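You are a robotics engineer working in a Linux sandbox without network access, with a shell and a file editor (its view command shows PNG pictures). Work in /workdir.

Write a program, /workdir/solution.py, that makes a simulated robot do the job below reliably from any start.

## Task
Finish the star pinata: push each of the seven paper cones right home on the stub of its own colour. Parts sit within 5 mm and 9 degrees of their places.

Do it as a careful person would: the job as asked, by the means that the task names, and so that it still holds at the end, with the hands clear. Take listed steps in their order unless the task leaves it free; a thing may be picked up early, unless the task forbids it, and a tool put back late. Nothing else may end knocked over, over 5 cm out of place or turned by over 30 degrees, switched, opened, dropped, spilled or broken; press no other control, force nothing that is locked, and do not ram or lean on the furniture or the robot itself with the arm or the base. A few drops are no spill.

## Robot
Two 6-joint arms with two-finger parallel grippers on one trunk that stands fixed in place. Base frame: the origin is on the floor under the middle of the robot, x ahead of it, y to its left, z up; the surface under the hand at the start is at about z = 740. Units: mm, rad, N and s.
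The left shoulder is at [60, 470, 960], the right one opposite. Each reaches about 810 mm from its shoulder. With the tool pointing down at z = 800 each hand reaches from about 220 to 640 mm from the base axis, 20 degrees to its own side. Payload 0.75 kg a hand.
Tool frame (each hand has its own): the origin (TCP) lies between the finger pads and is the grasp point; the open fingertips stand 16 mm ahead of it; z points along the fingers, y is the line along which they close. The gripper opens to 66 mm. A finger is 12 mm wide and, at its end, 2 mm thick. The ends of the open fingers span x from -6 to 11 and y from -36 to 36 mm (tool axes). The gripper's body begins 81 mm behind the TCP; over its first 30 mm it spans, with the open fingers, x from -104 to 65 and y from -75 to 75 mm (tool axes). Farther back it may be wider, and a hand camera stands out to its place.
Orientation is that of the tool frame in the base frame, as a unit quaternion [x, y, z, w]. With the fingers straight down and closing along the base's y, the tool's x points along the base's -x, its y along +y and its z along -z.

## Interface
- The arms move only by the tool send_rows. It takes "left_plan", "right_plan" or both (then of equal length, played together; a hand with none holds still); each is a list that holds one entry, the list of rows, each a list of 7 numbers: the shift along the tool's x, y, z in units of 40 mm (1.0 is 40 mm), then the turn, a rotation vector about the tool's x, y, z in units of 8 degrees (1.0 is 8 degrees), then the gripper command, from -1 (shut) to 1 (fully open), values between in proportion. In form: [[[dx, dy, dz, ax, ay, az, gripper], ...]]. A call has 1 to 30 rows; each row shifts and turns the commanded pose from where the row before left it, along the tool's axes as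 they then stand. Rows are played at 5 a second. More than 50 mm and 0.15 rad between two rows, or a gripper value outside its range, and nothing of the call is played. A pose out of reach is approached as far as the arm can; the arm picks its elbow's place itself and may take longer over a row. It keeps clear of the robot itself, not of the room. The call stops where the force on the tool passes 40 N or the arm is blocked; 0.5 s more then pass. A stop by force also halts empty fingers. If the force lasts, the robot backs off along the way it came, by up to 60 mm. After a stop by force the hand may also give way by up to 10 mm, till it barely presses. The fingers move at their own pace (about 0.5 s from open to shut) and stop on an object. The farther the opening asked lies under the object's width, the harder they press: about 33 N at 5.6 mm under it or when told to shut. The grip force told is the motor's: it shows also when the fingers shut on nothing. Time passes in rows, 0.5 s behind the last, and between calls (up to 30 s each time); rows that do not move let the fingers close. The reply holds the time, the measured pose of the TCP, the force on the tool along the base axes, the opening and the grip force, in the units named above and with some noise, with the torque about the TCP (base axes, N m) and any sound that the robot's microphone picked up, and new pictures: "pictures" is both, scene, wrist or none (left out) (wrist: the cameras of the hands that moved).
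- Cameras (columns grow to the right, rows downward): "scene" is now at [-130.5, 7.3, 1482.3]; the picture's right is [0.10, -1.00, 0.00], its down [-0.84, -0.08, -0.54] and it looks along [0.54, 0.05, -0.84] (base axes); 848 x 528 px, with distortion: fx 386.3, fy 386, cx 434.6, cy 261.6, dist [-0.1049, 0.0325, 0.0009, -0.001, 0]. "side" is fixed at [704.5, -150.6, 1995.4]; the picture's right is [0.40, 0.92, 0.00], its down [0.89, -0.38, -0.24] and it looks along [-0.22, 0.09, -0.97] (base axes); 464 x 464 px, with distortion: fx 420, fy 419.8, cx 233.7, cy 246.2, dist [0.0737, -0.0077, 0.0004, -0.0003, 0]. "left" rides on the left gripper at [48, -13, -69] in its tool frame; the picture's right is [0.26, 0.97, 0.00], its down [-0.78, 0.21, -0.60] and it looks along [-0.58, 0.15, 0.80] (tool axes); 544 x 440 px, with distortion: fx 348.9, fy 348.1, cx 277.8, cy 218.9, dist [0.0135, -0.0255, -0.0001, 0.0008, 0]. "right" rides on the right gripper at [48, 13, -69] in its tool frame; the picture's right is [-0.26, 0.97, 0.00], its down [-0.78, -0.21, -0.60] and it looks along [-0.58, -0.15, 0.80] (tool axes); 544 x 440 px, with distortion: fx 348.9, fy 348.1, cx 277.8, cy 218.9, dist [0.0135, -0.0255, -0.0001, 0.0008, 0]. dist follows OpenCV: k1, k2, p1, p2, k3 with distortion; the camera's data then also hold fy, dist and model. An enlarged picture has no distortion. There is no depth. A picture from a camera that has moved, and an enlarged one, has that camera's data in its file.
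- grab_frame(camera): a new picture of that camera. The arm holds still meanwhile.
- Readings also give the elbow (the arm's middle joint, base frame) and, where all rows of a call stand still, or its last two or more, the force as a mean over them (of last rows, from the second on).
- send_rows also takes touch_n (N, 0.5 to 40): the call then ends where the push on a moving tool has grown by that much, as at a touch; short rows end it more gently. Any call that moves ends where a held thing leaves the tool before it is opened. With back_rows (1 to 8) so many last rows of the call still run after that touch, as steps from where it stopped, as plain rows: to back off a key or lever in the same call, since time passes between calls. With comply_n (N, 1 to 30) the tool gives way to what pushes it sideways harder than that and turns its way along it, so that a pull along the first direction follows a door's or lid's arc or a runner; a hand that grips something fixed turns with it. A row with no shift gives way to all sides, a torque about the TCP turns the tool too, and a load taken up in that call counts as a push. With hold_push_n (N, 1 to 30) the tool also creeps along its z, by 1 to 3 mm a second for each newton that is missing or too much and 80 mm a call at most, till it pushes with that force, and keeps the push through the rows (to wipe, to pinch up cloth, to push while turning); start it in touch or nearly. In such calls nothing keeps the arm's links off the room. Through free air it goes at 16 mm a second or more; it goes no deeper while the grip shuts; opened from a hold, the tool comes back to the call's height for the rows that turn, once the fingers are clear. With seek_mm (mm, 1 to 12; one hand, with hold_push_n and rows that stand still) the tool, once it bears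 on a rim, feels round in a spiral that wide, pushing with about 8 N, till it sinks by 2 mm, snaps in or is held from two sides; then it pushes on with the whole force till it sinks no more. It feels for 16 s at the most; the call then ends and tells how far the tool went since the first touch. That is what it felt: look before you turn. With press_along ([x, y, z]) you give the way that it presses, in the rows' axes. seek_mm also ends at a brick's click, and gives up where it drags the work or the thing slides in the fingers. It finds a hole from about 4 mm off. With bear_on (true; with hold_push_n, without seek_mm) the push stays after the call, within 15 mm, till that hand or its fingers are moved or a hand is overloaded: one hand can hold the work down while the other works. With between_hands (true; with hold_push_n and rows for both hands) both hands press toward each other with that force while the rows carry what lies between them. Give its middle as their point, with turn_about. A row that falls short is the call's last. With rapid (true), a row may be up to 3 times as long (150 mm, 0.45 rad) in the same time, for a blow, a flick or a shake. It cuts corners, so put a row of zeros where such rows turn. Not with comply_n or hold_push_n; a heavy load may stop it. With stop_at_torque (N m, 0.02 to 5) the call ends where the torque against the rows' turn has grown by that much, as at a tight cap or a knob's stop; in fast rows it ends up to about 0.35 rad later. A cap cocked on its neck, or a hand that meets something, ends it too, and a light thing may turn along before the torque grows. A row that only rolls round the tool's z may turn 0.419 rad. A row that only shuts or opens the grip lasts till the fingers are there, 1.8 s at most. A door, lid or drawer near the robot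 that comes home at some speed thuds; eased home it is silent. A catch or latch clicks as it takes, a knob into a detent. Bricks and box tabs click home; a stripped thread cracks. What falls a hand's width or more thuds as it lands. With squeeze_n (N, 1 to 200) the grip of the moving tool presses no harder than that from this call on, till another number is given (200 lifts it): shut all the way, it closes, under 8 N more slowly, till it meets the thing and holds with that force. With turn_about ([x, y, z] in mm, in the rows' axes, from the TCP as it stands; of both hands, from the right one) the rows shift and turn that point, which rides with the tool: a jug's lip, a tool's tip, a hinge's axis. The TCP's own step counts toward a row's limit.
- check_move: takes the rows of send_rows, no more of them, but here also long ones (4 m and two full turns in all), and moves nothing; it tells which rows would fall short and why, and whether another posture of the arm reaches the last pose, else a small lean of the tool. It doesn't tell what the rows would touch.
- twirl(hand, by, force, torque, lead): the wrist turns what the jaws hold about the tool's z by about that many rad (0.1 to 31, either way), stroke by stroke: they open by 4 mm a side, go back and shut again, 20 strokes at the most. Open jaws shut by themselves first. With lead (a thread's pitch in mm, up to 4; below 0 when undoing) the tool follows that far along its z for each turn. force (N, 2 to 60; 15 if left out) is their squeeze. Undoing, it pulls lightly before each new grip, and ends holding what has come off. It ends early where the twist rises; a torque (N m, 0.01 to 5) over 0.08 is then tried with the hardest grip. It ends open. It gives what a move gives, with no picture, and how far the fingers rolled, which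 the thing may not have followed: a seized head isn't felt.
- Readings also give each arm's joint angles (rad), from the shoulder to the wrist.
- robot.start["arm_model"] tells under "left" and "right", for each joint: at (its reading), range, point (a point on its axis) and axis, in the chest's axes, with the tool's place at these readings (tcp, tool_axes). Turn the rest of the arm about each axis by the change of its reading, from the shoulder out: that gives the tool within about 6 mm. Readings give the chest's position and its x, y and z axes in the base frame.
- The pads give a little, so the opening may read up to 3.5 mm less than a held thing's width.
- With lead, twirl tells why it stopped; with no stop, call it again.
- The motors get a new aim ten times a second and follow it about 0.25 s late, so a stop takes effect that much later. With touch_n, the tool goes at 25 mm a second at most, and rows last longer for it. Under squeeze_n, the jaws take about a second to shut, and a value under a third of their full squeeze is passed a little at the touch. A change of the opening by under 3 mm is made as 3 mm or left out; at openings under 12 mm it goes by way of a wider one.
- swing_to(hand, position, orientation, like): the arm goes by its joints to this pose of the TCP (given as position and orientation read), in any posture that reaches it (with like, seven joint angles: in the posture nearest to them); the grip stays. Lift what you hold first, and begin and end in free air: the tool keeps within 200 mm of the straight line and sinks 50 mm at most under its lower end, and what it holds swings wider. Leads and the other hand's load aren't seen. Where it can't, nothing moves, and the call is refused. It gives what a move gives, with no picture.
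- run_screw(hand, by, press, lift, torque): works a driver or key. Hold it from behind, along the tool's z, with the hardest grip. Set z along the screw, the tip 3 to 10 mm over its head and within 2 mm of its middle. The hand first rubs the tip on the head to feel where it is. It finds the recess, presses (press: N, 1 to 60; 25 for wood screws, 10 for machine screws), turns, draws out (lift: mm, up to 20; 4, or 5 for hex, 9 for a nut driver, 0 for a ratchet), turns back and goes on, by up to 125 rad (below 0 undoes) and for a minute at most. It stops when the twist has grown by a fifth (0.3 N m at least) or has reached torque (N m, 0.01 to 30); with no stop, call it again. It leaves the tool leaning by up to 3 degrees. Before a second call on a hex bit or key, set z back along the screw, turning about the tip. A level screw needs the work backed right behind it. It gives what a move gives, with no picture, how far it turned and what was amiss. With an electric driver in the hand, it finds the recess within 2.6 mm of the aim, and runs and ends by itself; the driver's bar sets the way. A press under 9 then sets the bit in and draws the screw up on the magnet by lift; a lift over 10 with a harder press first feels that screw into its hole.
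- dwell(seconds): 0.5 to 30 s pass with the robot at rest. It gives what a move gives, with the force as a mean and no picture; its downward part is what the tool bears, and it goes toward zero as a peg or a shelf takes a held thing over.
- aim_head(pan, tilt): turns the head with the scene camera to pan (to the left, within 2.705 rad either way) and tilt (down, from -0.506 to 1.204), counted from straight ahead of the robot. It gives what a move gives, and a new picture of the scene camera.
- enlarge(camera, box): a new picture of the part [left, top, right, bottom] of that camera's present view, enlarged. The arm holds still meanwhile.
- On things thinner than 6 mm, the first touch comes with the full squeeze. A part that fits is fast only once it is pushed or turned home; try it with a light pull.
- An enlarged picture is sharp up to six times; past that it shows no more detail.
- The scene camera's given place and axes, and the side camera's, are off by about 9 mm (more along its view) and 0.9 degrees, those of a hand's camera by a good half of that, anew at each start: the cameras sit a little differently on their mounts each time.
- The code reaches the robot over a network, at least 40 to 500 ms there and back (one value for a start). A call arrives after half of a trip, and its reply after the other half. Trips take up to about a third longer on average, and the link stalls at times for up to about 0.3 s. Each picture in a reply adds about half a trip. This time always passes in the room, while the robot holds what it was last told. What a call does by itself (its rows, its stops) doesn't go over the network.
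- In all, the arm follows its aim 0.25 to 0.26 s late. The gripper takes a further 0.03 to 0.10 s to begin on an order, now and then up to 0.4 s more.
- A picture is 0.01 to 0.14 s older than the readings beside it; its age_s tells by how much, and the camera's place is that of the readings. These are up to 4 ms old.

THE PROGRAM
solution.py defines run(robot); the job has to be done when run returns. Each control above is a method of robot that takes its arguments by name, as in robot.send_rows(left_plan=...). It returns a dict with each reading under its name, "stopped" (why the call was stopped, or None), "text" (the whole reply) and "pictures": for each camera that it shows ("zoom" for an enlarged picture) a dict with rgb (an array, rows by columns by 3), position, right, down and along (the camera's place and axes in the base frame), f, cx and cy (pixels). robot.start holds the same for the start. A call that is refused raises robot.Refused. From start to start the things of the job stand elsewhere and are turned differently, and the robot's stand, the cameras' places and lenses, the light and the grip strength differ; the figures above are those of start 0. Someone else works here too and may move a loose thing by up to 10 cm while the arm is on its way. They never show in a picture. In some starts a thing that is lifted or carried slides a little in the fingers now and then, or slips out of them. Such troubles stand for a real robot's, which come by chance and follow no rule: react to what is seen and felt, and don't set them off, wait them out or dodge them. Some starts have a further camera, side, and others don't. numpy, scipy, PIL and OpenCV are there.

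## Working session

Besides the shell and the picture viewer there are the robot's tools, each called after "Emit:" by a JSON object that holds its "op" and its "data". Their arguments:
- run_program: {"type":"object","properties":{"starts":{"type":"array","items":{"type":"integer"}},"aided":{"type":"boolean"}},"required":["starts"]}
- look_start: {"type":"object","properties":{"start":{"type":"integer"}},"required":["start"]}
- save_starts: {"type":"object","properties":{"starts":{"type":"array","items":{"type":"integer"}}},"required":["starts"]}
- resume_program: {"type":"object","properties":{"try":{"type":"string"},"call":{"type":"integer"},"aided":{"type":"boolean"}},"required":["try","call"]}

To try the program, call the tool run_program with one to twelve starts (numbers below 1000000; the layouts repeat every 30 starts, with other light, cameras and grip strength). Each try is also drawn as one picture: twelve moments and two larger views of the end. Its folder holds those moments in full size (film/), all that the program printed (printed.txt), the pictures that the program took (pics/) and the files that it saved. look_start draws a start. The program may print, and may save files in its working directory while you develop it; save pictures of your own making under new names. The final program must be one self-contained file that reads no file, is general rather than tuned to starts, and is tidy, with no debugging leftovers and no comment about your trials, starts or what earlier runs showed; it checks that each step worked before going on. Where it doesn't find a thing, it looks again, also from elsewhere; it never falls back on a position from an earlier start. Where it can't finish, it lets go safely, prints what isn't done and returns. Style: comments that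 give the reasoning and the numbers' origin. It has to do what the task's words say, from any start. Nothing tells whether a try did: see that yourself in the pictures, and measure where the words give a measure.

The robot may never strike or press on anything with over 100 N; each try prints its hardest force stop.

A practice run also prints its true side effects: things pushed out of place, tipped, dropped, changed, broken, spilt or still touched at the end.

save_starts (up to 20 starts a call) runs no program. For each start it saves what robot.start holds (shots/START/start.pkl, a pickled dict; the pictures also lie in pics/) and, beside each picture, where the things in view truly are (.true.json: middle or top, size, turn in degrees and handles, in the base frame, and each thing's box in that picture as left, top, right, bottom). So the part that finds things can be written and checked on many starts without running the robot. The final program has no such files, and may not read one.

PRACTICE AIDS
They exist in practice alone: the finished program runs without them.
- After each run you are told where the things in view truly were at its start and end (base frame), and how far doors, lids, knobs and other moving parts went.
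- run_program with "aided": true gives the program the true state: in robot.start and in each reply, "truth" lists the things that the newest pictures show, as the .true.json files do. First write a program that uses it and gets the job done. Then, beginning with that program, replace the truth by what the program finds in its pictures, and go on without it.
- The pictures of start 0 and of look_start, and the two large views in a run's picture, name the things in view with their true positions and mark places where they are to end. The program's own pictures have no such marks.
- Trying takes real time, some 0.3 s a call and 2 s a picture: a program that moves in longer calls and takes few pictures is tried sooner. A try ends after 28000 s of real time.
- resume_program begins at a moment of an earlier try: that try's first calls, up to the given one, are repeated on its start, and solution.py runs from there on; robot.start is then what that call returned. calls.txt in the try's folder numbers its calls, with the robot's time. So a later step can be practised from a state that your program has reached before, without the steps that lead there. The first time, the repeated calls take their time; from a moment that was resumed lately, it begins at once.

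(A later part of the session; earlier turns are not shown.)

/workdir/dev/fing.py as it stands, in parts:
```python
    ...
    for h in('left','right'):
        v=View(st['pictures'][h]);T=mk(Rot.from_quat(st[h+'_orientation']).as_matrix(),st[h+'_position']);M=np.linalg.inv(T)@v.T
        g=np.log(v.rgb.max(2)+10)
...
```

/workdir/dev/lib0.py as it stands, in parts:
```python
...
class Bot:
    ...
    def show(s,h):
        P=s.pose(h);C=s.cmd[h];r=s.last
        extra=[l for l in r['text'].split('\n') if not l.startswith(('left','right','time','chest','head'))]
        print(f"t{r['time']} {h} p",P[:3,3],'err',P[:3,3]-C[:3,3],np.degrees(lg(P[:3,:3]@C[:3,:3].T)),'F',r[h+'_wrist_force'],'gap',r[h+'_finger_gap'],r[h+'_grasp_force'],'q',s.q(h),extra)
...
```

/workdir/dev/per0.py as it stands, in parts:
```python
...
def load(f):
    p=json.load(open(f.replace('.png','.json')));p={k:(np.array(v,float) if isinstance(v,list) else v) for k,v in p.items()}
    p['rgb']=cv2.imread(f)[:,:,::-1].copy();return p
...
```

View /workdir/pics/m.png

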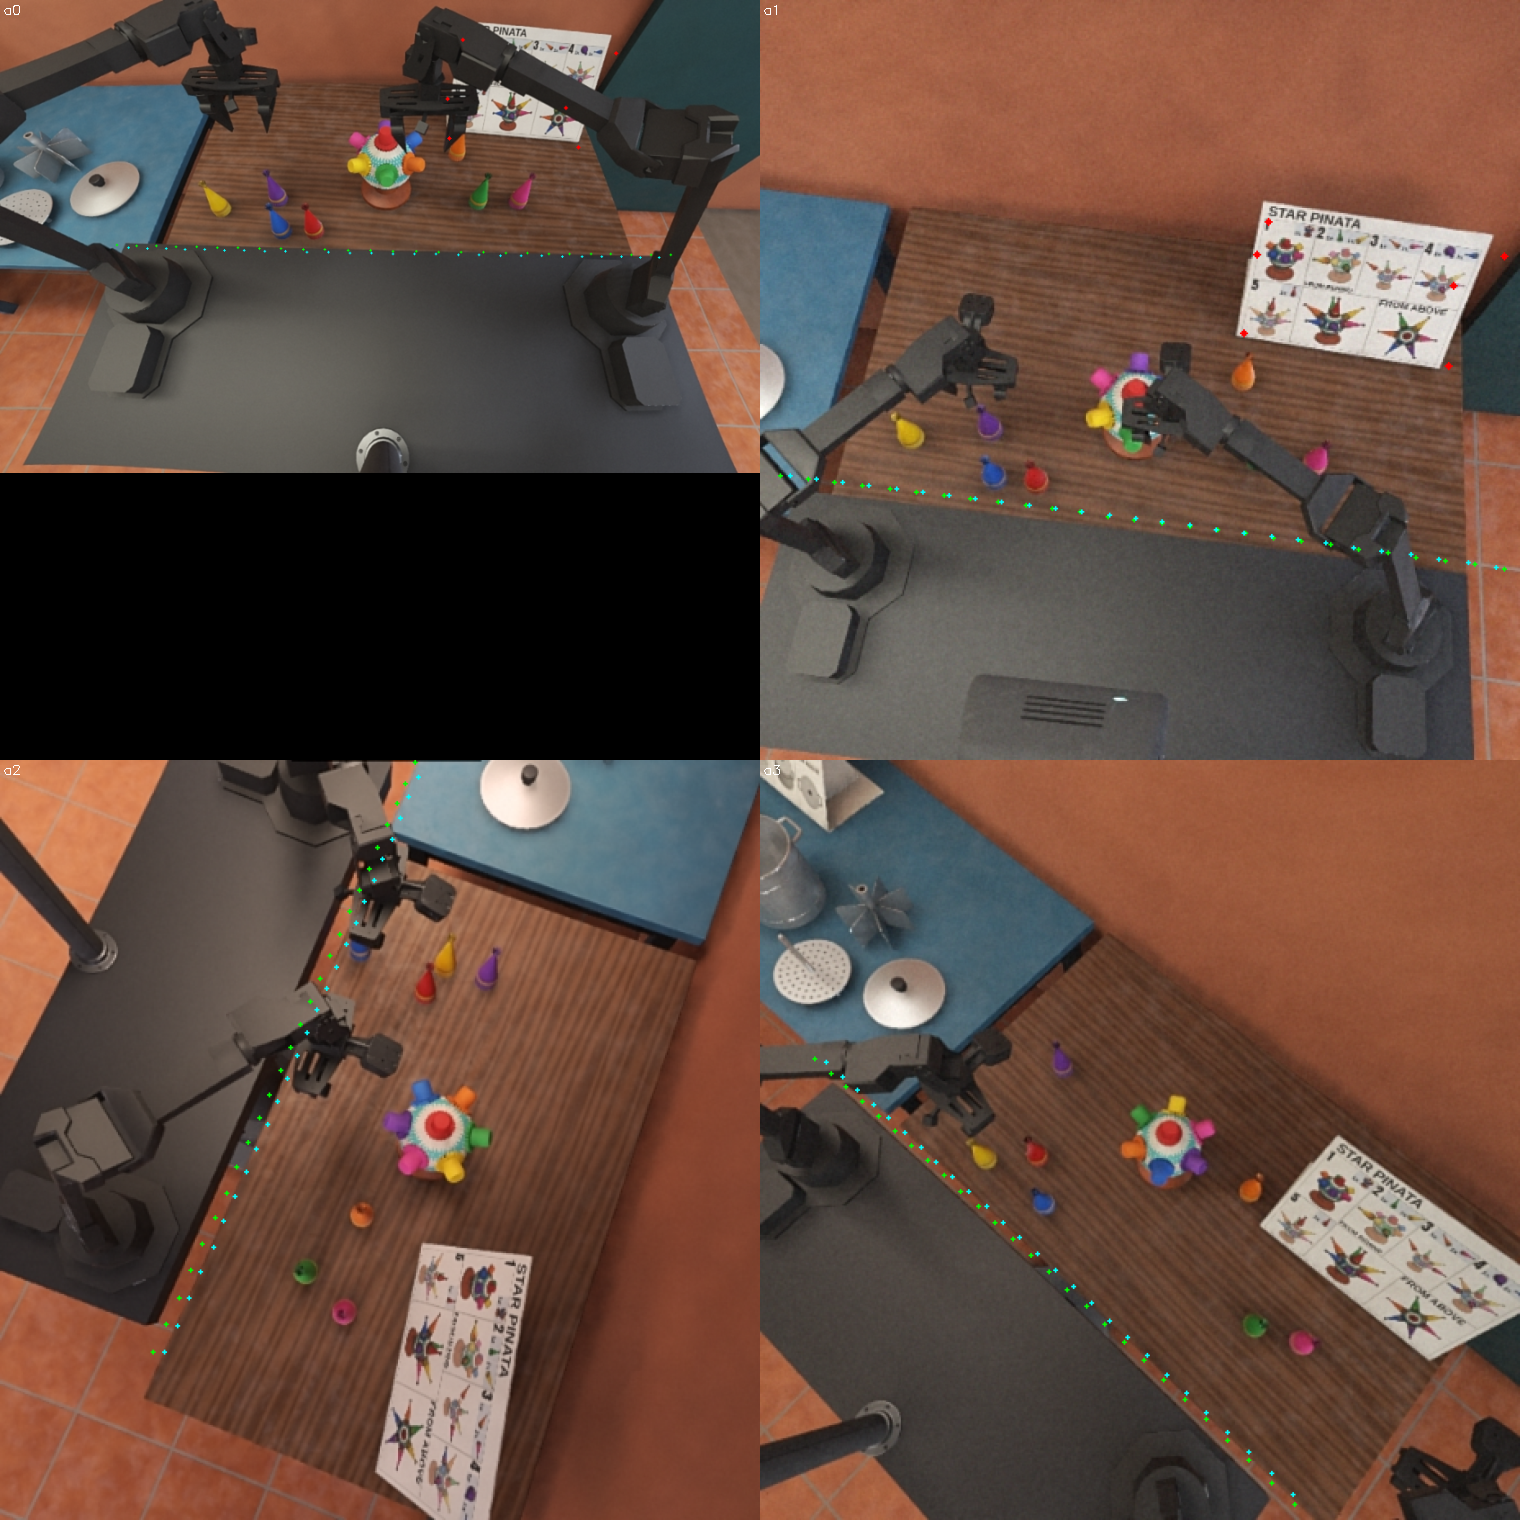

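```bash
mkdir -p /workdir/src; cd /workdir
cat > src/p1_base.py <<'E'
"""Finish the star pinata: push seven paper cones home on the stubs of their colours.

The ball stands loose on its foot. For each of the six side cones one hand takes the ball by its
top stub, turns it until the wanted stub points to the other arm, and holds it against the push;
the other hand takes the cone by its collar and pushes it on. The top cone comes last.

The joint readings are off by a centimetre and some degrees, so every grasp and every push is
aimed by the hand's own camera, with outline models of the ball and the cones.

Units are mm, N and rad. A pose is a 4 x 4 matrix; most helpers also take stacks of poses.
"""
import cv2
import numpy as np
from scipy.ndimage import map_coordinates
from scipy.optimize import least_squares
from scipy.spatial.transform import Rotation

DEG = np.pi / 180
UP = np.array([0.0, 0.0, 1.0])

# ------------------------------------------------------------------------------------------------
# The things. Their sizes were measured on enlarged pictures. Places along a stub count from the
# ball's middle, places along a cone from its mouth.
# ------------------------------------------------------------------------------------------------
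TABLE = 740.0
BALL_Z = TABLE + 118.5
BALL_RADIUS = 63.0
RING = ["orange", "blue", "purple", "pink", "yellow", "green"]   # anticlockwise, seen from above
TOP = "red"
ORDER = ["yellow", "green", "orange", "pink", "purple", "blue", TOP]   # as on the leaflet
STUB_RISE = 22 * DEG
STUB_TIP = 100.6
SEAT = 68.6                  # the rosette's face, where the mouth of a cone that is home rests
CONE_LENGTH = 121.0

# Hue, its spread (degrees) and the least saturation of each paper. Orange has the hue of the
# table, whose saturation is 0.4 to 0.7.
PAPERS = {"red": (2, 9, 0.58), "orange": (22, 9, 0.74), "yellow": (46, 12, 0.6),
          "green": (118, 35, 0.33), "blue": (224, 20, 0.35), "purple": (285, 27, 0.33),
          "pink": (340, 13, 0.4), "gold": (39, 11, 0.45)}

# Outlines of the round parts. "sides": (place, radius, place, radius, samples, roughness) of a
# wall. "rims": (place, radius, slope of the face before, of the face after, roughness).
# "marks": (place, radius, way out of the band) of the gold band's borders.
STUB_OUTLINE = {
    "sides": [(72.0, 16.4, 95.5, 16.4, 12, 0.1), (95.5, 16.4, STUB_TIP, 13.5, 2, 0.2)],
    "rims": [(STUB_TIP, 13.5, 30, 90, 0.2), (95.5, 16.4, 0, 30, 0.2)]}
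ROSETTE_OUTLINE = {"rims": [(SEAT, 26.6, 0, 90, 1.0), (62.2, 26.6, -90, 0, 1.2)]}
CONE_OUTLINE = {
    "sides": [(32.0, 20.0, 98.0, 4.47, 24, 0.1), (2.0, 23.1, 18.0, 23.0, 7, 0.4)],
    "rims": [(0.0, 22.6, -90, 0, 0.3)],
    "marks": [(20.0, 22.4, -1), (28.0, 21.55, 1)]}
STUB_PROFILE = [(SEAT, 16.4), (95.5, 16.4), (STUB_TIP, 13.5)]
ROSETTE_PROFILE = [(62.2, 27.5), (SEAT, 27.5)]
CONE_PROFILE = [(0.0, 23.0), (20.0, 23.0), (28.0, 21.5), (104.0, 3.0)]
TASSEL_PROFILE = [(104.0, 3.0), (119.0, 10.0)]


class Trouble(Exception):
    """A step did not work out; the hands are made safe and the job is looked at anew."""


# ------------------------------------------------------------------------------------------------
# Poses
# ------------------------------------------------------------------------------------------------
def unit(v):
    v = np.asarray(v, float)
    return v / np.linalg.norm(v, axis=-1, keepdims=True)


def wrap(angle):
    return (angle + np.pi) % (2 * np.pi) - np.pi


def pose(rotation=np.eye(3), place=(0.0, 0.0, 0.0)):
    rotation, place = np.asarray(rotation, float), np.asarray(place, float)
    out = np.zeros(np.broadcast_shapes(rotation.shape[:-2], place.shape[:-1]) + (4, 4))
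    out[..., :3, :3], out[..., :3, 3], out[..., 3, 3] = rotation, place, 1
    return out


def about(axis, angle):
    """The rotation(s) about the x, y or z axis (0, 1, 2)."""
    angle = np.asarray(angle, float)
    out = np.zeros(angle.shape + (3, 3))
    i, j = (axis + 1) % 3, (axis + 2) % 3
    out[..., axis, axis] = 1
    out[..., i, i] = out[..., j, j] = np.cos(angle)
    out[..., j, i], out[..., i, j] = np.sin(angle), -np.sin(angle)
    return out


def turn(vector):
    return Rotation.from_rotvec(vector).as_matrix()


def turn_vector(rotation):
    return Rotation.from_matrix(rotation).as_rotvec()


def inv(t):
    return np.linalg.inv(t)


def along(distance):
    """A shift along a frame's own z."""
    return pose(place=np.multiply.outer(distance, UP))


def shifted(t, shift):
    return pose(t[..., :3, :3], t[..., :3, 3] + shift)


def carry(t, points):
    return points @ np.swapaxes(t[..., :3, :3], -1, -2) + t[..., None, :3, 3]


def twist(start, end):
    """Shift and turn, along the outer axes, that lead from one pose to another."""
    spin = turn_vector(end[..., :3, :3] @ np.swapaxes(start[..., :3, :3], -1, -2))
    return np.concatenate([end[..., :3, 3] - start[..., :3, 3], spin], -1)


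def twisted(t, step):
    return pose(turn(step[..., 3:]) @ t[..., :3, :3], t[..., :3, 3] + step[..., :3])


def distance(a, b):
    return float(np.linalg.norm(a[:3, 3] - b[:3, 3]))


def angle_between(a, b):
    return float(np.arccos(np.clip(a @ b, -1, 1)))


def with_y_toward(t, y):
    """The same axis of a round thing, with its frame spun so that y points the given way."""
    z = t[:3, 2]
    x = unit(np.cross(y, z))
    return pose(np.stack([x, np.cross(z, x), z], 1), t[:3, 3])


def ball_pose(x, y, yaw):
    x, y = np.broadcast_arrays(x, y)
    return pose(about(2, yaw), np.stack([x, y, np.full(x.shape, BALL_Z)], -1))


def yaw_of(t):
    return float(np.arctan2(t[1, 0], t[0, 0]))


def stub_frame(colour):
    """A stub in the ball's frame: z runs out along it, and a side stub's x points downward."""
    if colour == TOP:
        return pose()
    return pose(about(2, RING.index(colour) * 60 * DEG) @ about(1, 90 * DEG - STUB_RISE))


E
cat > src/p2_see.py <<'E'
# ------------------------------------------------------------------------------------------------
# Seeing
# ------------------------------------------------------------------------------------------------
def likeness(rgb, colour):
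    """How much each pixel looks like a paper, from 0 to 1."""
    hsv = cv2.cvtColor(np.ascontiguousarray(rgb, np.float32) / 255, cv2.COLOR_RGB2HSV)
    hue, spread, saturation = PAPERS[colour]
    off = np.abs((hsv[..., 0] - hue + 180) % 360 - 180)
    return (np.clip((spread - off) / 4 + 0.5, 0, 1)
            * np.clip((hsv[..., 1] - saturation) / 0.1 + 0.5, 0, 1)
            * np.clip((hsv[..., 2] - 0.08) / 0.06, 0, 1))


def given_camera(picture):
    axes = np.stack([picture["right"], picture["down"], picture["along"]], 1)
    return pose(Rotation.from_matrix(axes).as_matrix(), picture["position"])


def on_round(place, radius, angles):
    place, radius, angles = np.broadcast_arrays(place, radius, angles)
    return np.stack([radius * np.cos(angles), radius * np.sin(angles), place], -1)


class View:
    """A picture together with the pose that its camera is believed to have."""

    def __init__(self, picture, camera):
        self.rgb = picture["rgb"].astype(np.float32)
        self.size = np.array(self.rgb.shape[1::-1])
        self.camera = camera
        self.eye = camera[:3, 3]
        self.focal = np.array([picture["f"], picture.get("fy", picture["f"])], float)
        self.middle = np.array([picture["cx"], picture["cy"]], float)
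        self.dist = np.asarray(picture.get("dist", np.zeros(5)), float)
        self._papers = {}

    def paper(self, colour):
        if colour not in self._papers:
            self._papers[colour] = likeness(self.rgb, colour)
        return self._papers[colour]

    def depth(self, points):
        return (points - self.eye) @ self.camera[:3, 2]

    def scale(self, points):
        """Pixels per mm at these points."""
        return self.focal[0] / np.maximum(self.depth(points), 10)

    def project(self, points):
        local = (points - self.eye) @ self.camera[:3, :3]
        # The lens formula folds back far outside the picture, hence the clip.
        flat = np.clip(local[..., :2] / np.maximum(local[..., 2:], 10), -1.6, 1.6)
        x, y = flat[..., 0], flat[..., 1]
        k1, k2, p1, p2 = self.dist[:4]
        r2 = x * x + y * y
        gain = 1 + k1 * r2 + k2 * r2 * r2
        bent = np.stack([x * gain + 2 * p1 * x * y + p2 * (r2 + 2 * x * x),
                         y * gain + 2 * p2 * x * y + p1 * (r2 + 2 * y * y)], -1)
        return bent * self.focal + self.middle

    def on_level(self, pixels, height):
        """Where the rays through these pixels meet a level plane."""
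        flat = (np.asarray(pixels, float).reshape(-1, 1, 2) - self.middle) / self.focal
        flat = cv2.undistortPoints(flat, np.eye(3), self.dist)[:, 0]
        rays = np.c_[flat, np.ones(len(flat))] @ self.camera[:3, :3].T
        return self.eye + rays * ((height - self.eye[2]) / np.minimum(rays[:, 2], -0.02))[:, None]

    def inside(self, pixels, border=0):
        return ((pixels >= border) & (pixels <= self.size - 1 - border)).all(-1)

    def lookup(self, image, pixels):
        """An image's values at these pixels, 0 outside of it."""
        at = np.clip(np.round(pixels).astype(int), 0, self.size - 1)
        return image[at[..., 1], at[..., 0]] * self.inside(pixels)

    def cover(self, solids):
        """The pixels covered by some round solids, each a (pose, profile)."""
        mask = np.zeros(self.rgb.shape[:2], np.uint8)
        angles = np.arange(20) * np.pi / 10
        for frame, profile in solids:
            points = carry(frame, np.vstack([on_round(s, r, angles) for s, r in profile]))
            if self.depth(points).max() > 10:
                hull = cv2.convexHull(np.round(self.project(points)).astype(np.int32))
                cv2.fillConvexPoly(mask, hull, 1)
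        return mask


def cone_solids(cone):
    return [(cone, CONE_PROFILE), (cone, TASSEL_PROFILE)]


def stub_solids(ball, colour):
    frame = ball @ stub_frame(colour)
    return [(frame, STUB_PROFILE), (frame, ROSETTE_PROFILE)]


def ball_shape(covered=()):
    """The ball's outline as (frame, colour, outline); stubs under a cone are left out."""
    shape = [(stub_frame(c), c, ROSETTE_OUTLINE) for c in ORDER]
    return shape + [(stub_frame(c), c, STUB_OUTLINE) for c in ORDER if c not in covered]


def cone_shape(colour):
    return [(pose(), colour, CONE_OUTLINE)]


def outline_points(outline, colour, eye):
    """The outline of a round part as seen from an eye, all in the part's frame.

    Yields points, their tangents, the ways out of the paper, the paper and its roughness.
    """
    for s0, r0, s1, r1, count, rough in outline.get("sides", ()):
        # A wall's edge lies where the line of sight grazes it.
        graze = (r0 - (r0 - r1) / (s1 - s0) * (eye[2] - s0)) / max(np.hypot(*eye[:2]), 1e-6)
        if abs(graze) < 0.95:
            angles = np.arctan2(eye[1], eye[0]) + np.repeat([-1, 1], count) * np.arccos(graze)
            share = np.tile((np.arange(count) + 0.5) / count, 2)[:, None]
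            low, high = on_round(s0, r0, angles), on_round(s1, r1, angles)
            yield low + share * (high - low), high - low, on_round(0, 1, angles), colour, rough
    angles = np.arange(53) * 2 * np.pi / 53
    tangents = on_round(0, 1, angles + np.pi / 2)
    for s, r, before, after, rough in outline.get("rims", ()):
        # A rim is part of the outline where just one of its two faces is turned to the eye.
        points = on_round(s, r, angles)
        faces = [on_round(np.sin(a * DEG), np.cos(a * DEG), angles) for a in (before, after)]
        seen = (faces[0] * (eye - points)).sum(1) * (faces[1] * (eye - points)).sum(1) < 0
        yield points[seen], tangents[seen], (faces[0] + faces[1])[seen], colour, rough
    for s, r, way in outline.get("marks", ()):
        points = on_round(s, r, angles)
        seen = (on_round(0, 1, angles) * unit(eye - points)).sum(1) > 0.3
        yield points[seen], tangents[seen], np.tile(way * UP, (seen.sum(), 1)), "gold", 0.1


def find_edges(view, pixels, normals, colour, reach):
    """How far along each normal a paper ends (px), and whether such an end was found."""
    steps = np.arange(-reach - 6, reach + 7.0)
    lines = pixels[:, None] + normals[:, None] * steps[:, None]
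    sideways = normals[:, None, ::-1] * [-1.5, 1.5]
    strips = sum(cv2.remap(view.rgb, (lines + k * sideways).astype(np.float32), None,
                           cv2.INTER_LINEAR, borderMode=cv2.BORDER_REPLICATE) for k in (-1, 0, 1)) / 3
    # The hue tells which edge is meant: paper for five pixels, then none for five.
    total = np.pad(np.cumsum(likeness(strips, colour), 1), ((0, 0), (1, 0)))
    i = np.arange(6, 2 * reach + 7)
    fall = (total[:, i] - total[:, i - 5] - total[:, i + 6] + total[:, i + 1]) / 5
    best = np.argmax(fall - 0.25 * np.abs(steps[i]) / reach, 1)
    rows = np.arange(len(best))
    found = fall[rows, best] > 0.35
    # The edge itself lies where the colours of both sides mix half and half, whatever the blur.
    offset = steps[best + 6]
    for _ in range(2):
        at = np.clip(np.round(offset + reach + 6).astype(int), 4, 2 * reach + 8)
        window = strips[rows[:, None], at[:, None] + np.arange(-4, 5)]
        outer = window[:, -2:].mean(1, keepdims=True)
        contrast = window[:, :2].mean(1, keepdims=True) - outer
        power = (contrast ** 2).sum(2) + 1e-6
        mix = np.clip(((window[:, 2:7] - outer) * contrast).sum(2) / power, -0.1, 1.1)
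        offset = steps[at] - 2.5 + mix.sum(1)
    found &= (power[:, 0] > 12 ** 2) & view.inside(pixels + normals * offset[:, None], 4)
    return offset, found


def match_outline(view, shape, body, reach, hidden, ball):
    """Pairs a body's outline with the picture's edges.

    Gives the points, their normals in the picture, the offsets to the edges, which of these were
    found, and how far off each may fairly be (px). Points under the mask `hidden` or behind the
    ball are left out.
    """
    groups = {}
    for frame, colour, outline in shape:
        frame = body @ frame
        eye = carry(inv(frame), view.eye[None])[0]
        for points, tangents, outward, paper, rough in outline_points(outline, colour, eye):
            groups.setdefault(paper, []).append(np.c_[
                carry(frame, points), tangents @ frame[:3, :3].T, outward @ frame[:3, :3].T,
                np.full(len(points), rough)])
    out = [np.zeros((0, 8))]
    for paper, group in groups.items():
        group = np.vstack(group)
        pixels = view.project(group[:, :3])
        keep = view.inside(pixels, 5) & (view.depth(group[:, :3]) > 20)
        if hidden is not None:
            keep &= view.lookup(hidden, pixels) == 0
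        if ball is not None:
            sight, to_ball = unit(view.eye - group[:, :3]), ball[:3, 3] - group[:, :3]
            keep &= (((sight * to_ball).sum(1) < 0)
                     | (np.linalg.norm(np.cross(sight, to_ball), axis=1) > BALL_RADIUS))
        if not keep.any():
            continue
        points, tangents, outward, rough = np.split(group[keep], [3, 6, 9], 1)
        pixels = pixels[keep]
        normals = unit((view.project(points + 0.01 * tangents) - pixels)[:, ::-1] * [-1, 1] + 1e-12)
        flip = ((view.project(points + 0.01 * outward) - pixels) * normals).sum(1) < 0
        normals[flip] *= -1
        offset, found = find_edges(view, pixels, normals, paper, reach)
        out.append(np.c_[points, normals, offset, found, np.hypot(0.6, rough[:, 0] * view.scale(points))])
    out = np.vstack(out)
    return out[:, :3], out[:, 3:5], out[:, 5], out[:, 6] > 0, out[:, 7]


def fit_outline(view, shape, guess, doubt, search, hidden=None, ball=None, start=None):
    """Moves a body until its outline lies on the picture's edges.

    `doubt` is how far the guess may be off (x, y, z in mm, three turns in degrees), `search` how
    far to look for edges at first (mm). `ball` is what may stand in front; "self" if the body is
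    the ball. Gives the pose and the share of the outline that fits.
    """
    body = guess if start is None else start
    doubt = np.asarray(doubt, float) * [1, 1, 1, DEG, DEG, DEG]
    reach = float(np.clip(search * view.scale(body[:3, 3]), 4, 60))
    reaches = [int(reach)] + [int(r) for r in reach * 0.65 ** np.arange(8) if r > 4] + [4, 3]
    share = 0.0
    for reach in reaches:
        points, normals, offset, found, noise = match_outline(
            view, shape, body, reach, hidden, body if isinstance(ball, str) else ball)
        if found.sum() < 10:
            return body, 0.0
        count = len(found)
        points, normals, offset, noise = points[found], normals[found], offset[found], noise[found]
        moves = np.concatenate([np.broadcast_to(np.eye(3)[:, None], (3,) + points.shape),
                                np.cross(np.eye(3)[:, None], points - body[:3, 3]) / 100])
        slopes = ((view.project(points + 0.01 * moves) - view.project(points)) * normals).sum(2).T
        slopes *= [100, 100, 100, 1e4, 1e4, 1e4]
        step, slack = np.zeros(6), np.hypot(noise, (reach - 3) / 4)
        for _ in range(6):
            # Cauchy weights; neighbouring samples err alike, so each counts as a quarter.
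            miss = offset - slopes @ step
            weights = 0.25 / (slack ** 2 + miss ** 2 / 2)
            step = np.linalg.solve((slopes.T * weights) @ slopes + np.diag(doubt ** -2),
                                   (slopes.T * weights) @ offset + twist(body, guess) / doubt ** 2)
        body = twisted(body, step)
        share = (np.abs(offset - slopes @ step) < 2.5 * noise).sum() / max(count, 30)
    return body, float(share)


def search_ball(view):
    """The place and turn on the table at which the seven colours fit the picture best."""
    x, y = np.mgrid[200:850:8.0, -650:650:8.0].reshape(2, -1)
    yaws = np.arange(0, 360, 7.5) * DEG
    score = 0
    for colour in ORDER:
        image = cv2.GaussianBlur(view.paper(colour), (0, 0), 6 * view.focal[0] / np.linalg.norm(
            view.eye - view.on_level([view.middle], BALL_Z)[0]).clip(200, 900))
        stubs = about(2, yaws) @ stub_frame(colour)[:3, 2] * 84
        points = np.c_[x, y, np.full(len(x), BALL_Z)][:, None] + stubs
        score = score + view.lookup(image, view.project(points))
    place, yaw = np.unravel_index(np.argmax(score), score.shape)
    return ball_pose(x[place], y[place], yaws[yaw]), float(score.max())


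def resting_cones():
    """The ways in which a cone can rest at the table's origin: upright, or lying to any side."""
    lying = about(2, np.arange(0, 360, 15) * DEG) @ about(1, 90 * DEG + LYING_DIP)
    return np.concatenate([pose(place=[0, 0, TABLE])[None], pose(lying, [0, 0, TABLE + 22.5])])


LYING_DIP = 8 * DEG           # a lying cone rests on its collar and its tip


def search_cone(view, colour, ball):
    """The resting cone that best explains a patch of its colour, and their overlap (0 to 1)."""
    mask = (view.paper(colour) > 0.5).astype(np.uint8)
    if ball is not None:
        grow = int(8 * view.scale(ball[:3, 3])) * 2 + 1
        mask &= 1 - cv2.dilate(view.cover(stub_solids(ball, colour)), np.ones((grow, grow)))
    # The closing bridges the gold band.
    bridge = int(5 * view.scale(view.on_level([view.middle], TABLE)[0])) * 2 + 3
    mask = cv2.morphologyEx(mask, cv2.MORPH_CLOSE, np.ones((bridge, bridge)))
    _, labels, stats, middles = cv2.connectedComponentsWithStats(mask)
    best = (None, 0.0)
    for label in 1 + np.argsort(-stats[1:, cv2.CC_STAT_AREA])[:4]:
        patch = labels == label
        for cone in resting_cones():
            # The middle of a cone's silhouette lies about 36 mm up its axis.
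            middle = (cone @ along(36))[:3, 3]
            cone = shifted(cone, view.on_level([middles[label]], middle[2])[0] - middle)
            if not (150 < cone[0, 3] < 950 and abs(cone[1, 3]) < 800):
                break
            model = view.cover(cone_solids(cone)) > 0
            overlap = (patch & model).sum() / (patch | model).sum()
            if overlap > best[1]:
                best = (cone, overlap)
    return best


def search_leaflet(view):
    """The leaflet as a box (pose, half sizes), or None; it is 420 wide, 265 high and leans back."""
    hsv = cv2.cvtColor(view.rgb / 255, cv2.COLOR_RGB2HSV)
    white = ((hsv[..., 1] < 0.25) & (hsv[..., 2] > 0.42)).astype(np.uint8)
    white = cv2.morphologyEx(white, cv2.MORPH_CLOSE, np.ones((5, 5)))
    contours, _ = cv2.findContours(white, cv2.RETR_EXTERNAL, cv2.CHAIN_APPROX_SIMPLE)
    for contour in sorted(contours, key=cv2.contourArea, reverse=True)[:4]:
        corners = view.on_level(cv2.approxPolyDP(cv2.convexHull(contour), 3, True), TABLE)
        edges = [(a, b) for a, b in zip(corners, np.roll(corners, 1, 0))
                 if 250 < abs(a[1] - b[1]) < 520 and abs(a[0] - b[0]) < 200]
        if not edges:
            continue
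        a, b = min(edges, key=lambda edge: edge[0][0] + edge[1][0])
        middle = (a + b) / 2
        if 400 < middle[0] < 1100 and abs(middle[1]) < 750:
            back = np.arctan((a[0] - b[0]) / (b[1] - a[1]))
            front = pose(about(2, back) @ about(1, 20 * DEG), middle)
            half = np.array([90, max(210, 420 - np.linalg.norm(a - b) / 2), 145])
            return front @ pose(place=[half[0], 0, half[2]]), half
    return None


# The outline of an open finger in the tool's frame (the other one is its mirror image).
FINGER = np.array([[16.4, 46.8, -20.0], [8.8, 32.2, 16.0], [-1.6, 32.5, 14.5], [-8.5, 33.0, -20.0]])


def search_camera_shift(pictures, mount):
    """How far a hand camera sits from its given place, told by where its dark fingers show."""
    points, tangents = [], []
    for side in (-1, 1):
        corners = FINGER * [1, side, 1]
        for a, b, count in zip(corners, corners[1:], (10, 4, 10)):
            points += [a + (b - a) * (k + 1) / (count + 1) for k in range(count)]
            tangents += [side * (a - b)] * count
    points, tangents = np.array(points), np.array(tangents)
    view = View(pictures[0], mount)
    brightness = np.mean([np.log(p["rgb"].max(2) + 10.0) for p in pictures], 0)
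    shift = np.zeros(3)
    # The mount is off by about 3 mm across the view and 6 mm along it: search 4 times as far.
    for span, count, blur in ((13.0, 19, 3.0), (1.5, 11, 1.0)):
        grid = np.linspace(-span, span, count)
        shifts = shift + np.stack(np.meshgrid(grid, grid, 2 * grid), -1).reshape(-1, 3) @ mount[:3, :3].T
        pixels = view.project(points - shifts[:, None])
        normals = unit(view.project(points + 0.001 * tangents - shifts[:, None]) - pixels)
        normals = normals[..., ::-1] * [1, -1] * (blur + 0.7)
        image = cv2.GaussianBlur(brightness, (0, 0), blur)
        outer, inner = (map_coordinates(image, (pixels + k * normals).T[::-1], order=1, mode="nearest")
                        for k in (1, -1))
        shift = shifts[np.argmax(np.tanh((outer - inner) / 0.6).mean(0))]
    return shift


E
cat > dev/t_see.py <<'E'
import sys,pickle,json,time
exec(open('/workdir/src/p1_base.py').read()+open('/workdir/src/p2_see.py').read())
np.set_printoptions(precision=1,suppress=True,linewidth=200)
names='pink yellow green orange blue purple red'.split()
for s in range(0,30,2):
    st=pickle.load(open(f'/workdir/shots/{s}/start.pkl','rb'));T=json.load(open(f'/workdir/shots/{s}/pics/000_side.true.json'))['things']
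    for cam in('scene','side'):
        p=st['pictures'][cam];v=View(p,given_camera(p));t0=time.time()
        B,sc=search_ball(v);t1=time.time();tb=T[0]
        B2,sh=fit_outline(v,ball_shape(),B,[20,20,20,2,2,10],15,ball='self')
        o=f"{s} {cam} ball {sc:.1f} {sh:.2f} {B2[:2,3]-tb['centre'][:2]} {np.degrees(wrap(yaw_of(B2)-np.radians(tb['yaw']+180))):.0f} |"
        C=[t for t in T if t['name']=='paper cone']
        for n,t in zip(names,C):
            c,ov=search_cone(v,n,B2)
            if c is not None:o+=f" {n[:2]} {ov:.2f}{'L' if c[2,2]<.5 else ''} {np.linalg.norm(c[:2,3]-t['centre'][:2]):.0f}"
        L=search_leaflet(v) if cam=='scene' else None
        print(o,(L[0][:2,3],L[1][1].round()) if L else '',f'{t1-t0:.1f} {time.time()-t1:.1f}')
E
python3 dev/t_see.py
```

```text
0 scene ball 4.7 0.49 [-3.4 18.2] 0 | pi 0.75L 26 ye 0.81 19 gr 0.75 15 or 0.89 13 bl 0.67 18 pu 0.48L 22 re 0.87 16  0.7 0.4
0 side ball 6.7 0.80 [-2.7 -1.2] -0 | pi 0.54 12 ye 0.61 6 gr 0.56 7 or 0.67 2 bl 0.42 4 pu 0.36 4 re 0.68 2  0.6 0.4
2 scene ball 4.3 0.46 [ 9.5 -1.7] 0 | pi 0.84 15 ye 0.86 6 gr 0.83 8 or 0.59L 9 bl 0.77L 25 pu 0.69 5 re 0.73L 20 (array([1047.4, -230.9]), np.int64(210)) 0.6 0.4
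2 side ball 5.9 0.81 [-1.5  4.9] -0 | pi 0.77 14 ye 0.87 11 gr 0.49 19 or 0.72 15 bl 0.58 8 pu 0.65 9 re 0.69 8  0.6 0.4
4 scene ball 5.1 0.53 [-2.4 -8.8] -1 | pi 0.81L 29 ye 0.86 15 gr 0.70 14 or 0.21L 432 bl 0.61 17 pu 0.36L 44 re 0.48L 53  0.5 0.4
4 side ball 6.5 0.83 [-1.7  4.4] -0 | pi 0.79 9 ye 0.88 9 gr 0.34 7 or 0.78 10 bl 0.54 8 pu 0.49 7 re 0.78 9  0.6 0.3
6 scene ball 5.5 0.64 [ -8.1 -10. ] -1 | pi 0.83 20 ye 0.89 15 gr 0.65L 26 or 0.58L 22 bl 0.73 7 pu 0.69 11 re 0.84 16  0.6 0.4
6 side ball 5.4 0.71 [-14.7  11.7] -0 | pi 0.76 26 ye 0.80 24 gr 0.63 23 or 0.61 28 bl 0.17 31 pu 0.38 19 re 0.71 24  0.5 0.4
8 scene ball 5.6 0.57 [12.1  3.7] -0 | pi 0.80 22 ye 0.90 13 gr 0.76 12 or 0.85 20 bl 0.71 11 pu 0.41L 11 re 0.84 17  0.6 0.4
8 side ball 6.8 0.81 [-1.7 -2.9] -0 | pi 0.63 9 ye 0.69 5 gr 0.54 6 or 0.78 6 bl 0.51 4 pu 0.51 4 re 0.68 3  0.6 0.4
10 scene ball 3.2 0.26 [-18.8  -7.9] 1 | pi 0.82 22 ye 0.90 25 gr 0.80 22 or 0.83L 33 bl 0.73 26 pu 0.50L 61 re 0.85 21  0.5 0.4
10 side ball 6.3 0.81 [2.5 0.5] -0 | pi 0.63 5 ye 0.52 10 gr 0.69 8 or 0.75 7 bl 0.60 8 pu 0.53 9 re 0.54 3  0.6 0.3
12 scene ball 4.7 0.47 [-6.6 -4.5] -1 | pi 0.81 15 ye 0.75 3 gr 0.74 16 or 0.73 15 bl 0.74 1 pu 0.66 5 re 0.87 3 (array([ 731.6, -482. ]), np.float64(218.0)) 0.6 0.4
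12 side ball 6.5 0.81 [-27.7  -4.4] 1 | pi 0.68 25 ye 0.43 35 gr 0.57 25 or 0.52 26 bl 0.17 39 pu 0.41 35 re 0.72 33  0.5 0.3
14 scene ball 6.4 0.73 [-0.5 -1.4] -1 | pi 0.80 15 ye 0.92 18 gr 0.80 12 or 0.85 21 bl 0.76 9 pu 0.61L 10 re 0.84 22  0.6 0.5
14 side ball 5.9 0.73 [ 4.6 -7.6] -1 | pi 0.57 10 ye 0.78 11 gr 0.58 8 or 0.76 7 bl 0.44 12 pu 0.06 646 re 0.62 11  0.5 0.3
16 scene ball 6.1 0.65 [11.3  5.4] -0 | pi 0.76 14 ye 0.86L 8 gr 0.73 13 or 0.76L 31 bl 0.69 8 pu 0.33L 24 re 0.84 9 (array([ 769.8, -510.3]), np.float64(289.0)) 0.5 0.4
16 side ball 6.8 0.83 [-3.6  0.4] 0 | pi 0.59 1 ye 0.64 4 gr 0.57 1 or 0.72 4 bl 0.46 3 pu 0.45 4 re 0.74 2  0.5 0.3
18 scene ball 4.0 0.46 [-7.9  2.8] -0 | pi 0.84 7 ye 0.92 6 gr 0.87 2 or 0.80 3 bl 0.80L 20 pu 0.74 8 re 0.84 7  0.6 0.3
18 side ball 6.3 0.72 [16.5  6.2] -1 | pi 0.69 17 ye 0.84 16 gr 0.68 18 or 0.79 17 bl 0.44 19 pu 0.63 21 re 0.82 21  0.4 0.2
20 scene ball 4.6 0.47 [-0.  -8.6] 1 | pi 0.80 8 ye 0.91 22 gr 0.77L 20 or 0.79L 24 bl 0.74 22 pu 0.27L 50 re 0.83 19  0.5 0.4
20 side ball 5.3 0.69 [7.9 2. ] 0 | pi 0.65 7 ye 0.69 7 gr 0.58 6 or 0.74 4 bl 0.33 12 pu 0.58 6 re 0.61 8  0.6 0.3
22 scene ball 6.2 0.67 [ 11. -18.] -1 | pi 0.75 52 ye 0.92 31 gr 0.79 33 or 0.85 45 bl 0.67L 20 pu 0.54L 25 re 0.71L 25  0.6 0.4
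22 side ball 6.2 0.82 [ 1.7 -0.1] -1 | pi 0.74 3 ye 0.87 2 gr 0.06 508 or 0.75 3 bl 0.04 631 pu 0.54 5 re 0.66 4  0.5 0.3
24 scene ball 6.6 0.74 [15.9 11.8] -0 | pi 0.80 18 ye 0.92 28 gr 0.75 19 or 0.79 21 bl 0.70 23 pu 0.56 39 re 0.81 25 (array([ 911.8, -291.5]), np.float64(213.0)) 0.6 0.4
24 side ball 6.8 0.82 [-5.5 -8. ] 0 | pi 0.69 8 ye 0.46 6 gr 0.59 9 or 0.70 8 bl 0.46 14 pu 0.51 9 re 0.69 8  0.6 0.3
26 scene ball 6.7 0.76 [-7.5 -3.1] -0 | pi 0.86 12 ye 0.93 6 gr 0.84 10 or 0.86 7 bl 0.80 8 pu 0.79 4 re 0.88 6 (array([ 713. , -511.3]), np.int64(210)) 0.6 0.4
26 side ball 6.7 0.80 [-1.4 -9.1] -1 | pi 0.61 15 ye 0.82 20 gr 0.59 14 or 0.70 17 bl 0.51 14 pu 0.46 18 re 0.67 16  0.5 0.4
28 scene ball 6.6 0.70 [16.3 11.9] -0 | pi 0.80 18 ye 0.90 21 gr 0.49L 19 or 0.85 17 bl 0.72 18 pu 0.62L 3 re 0.71L 15 (array([ 803.3, -411.9]), np.float64(278.0)) 0.7 0.5
28 side ball 4.9 0.60 [12.9 -8.7] 0 | pi 0.68 15 ye 0.75 14 gr 0.57 16 or 0.74 15 bl 0.46 14 pu 0.37 15 re 0.73 16  0.5 0.4
```

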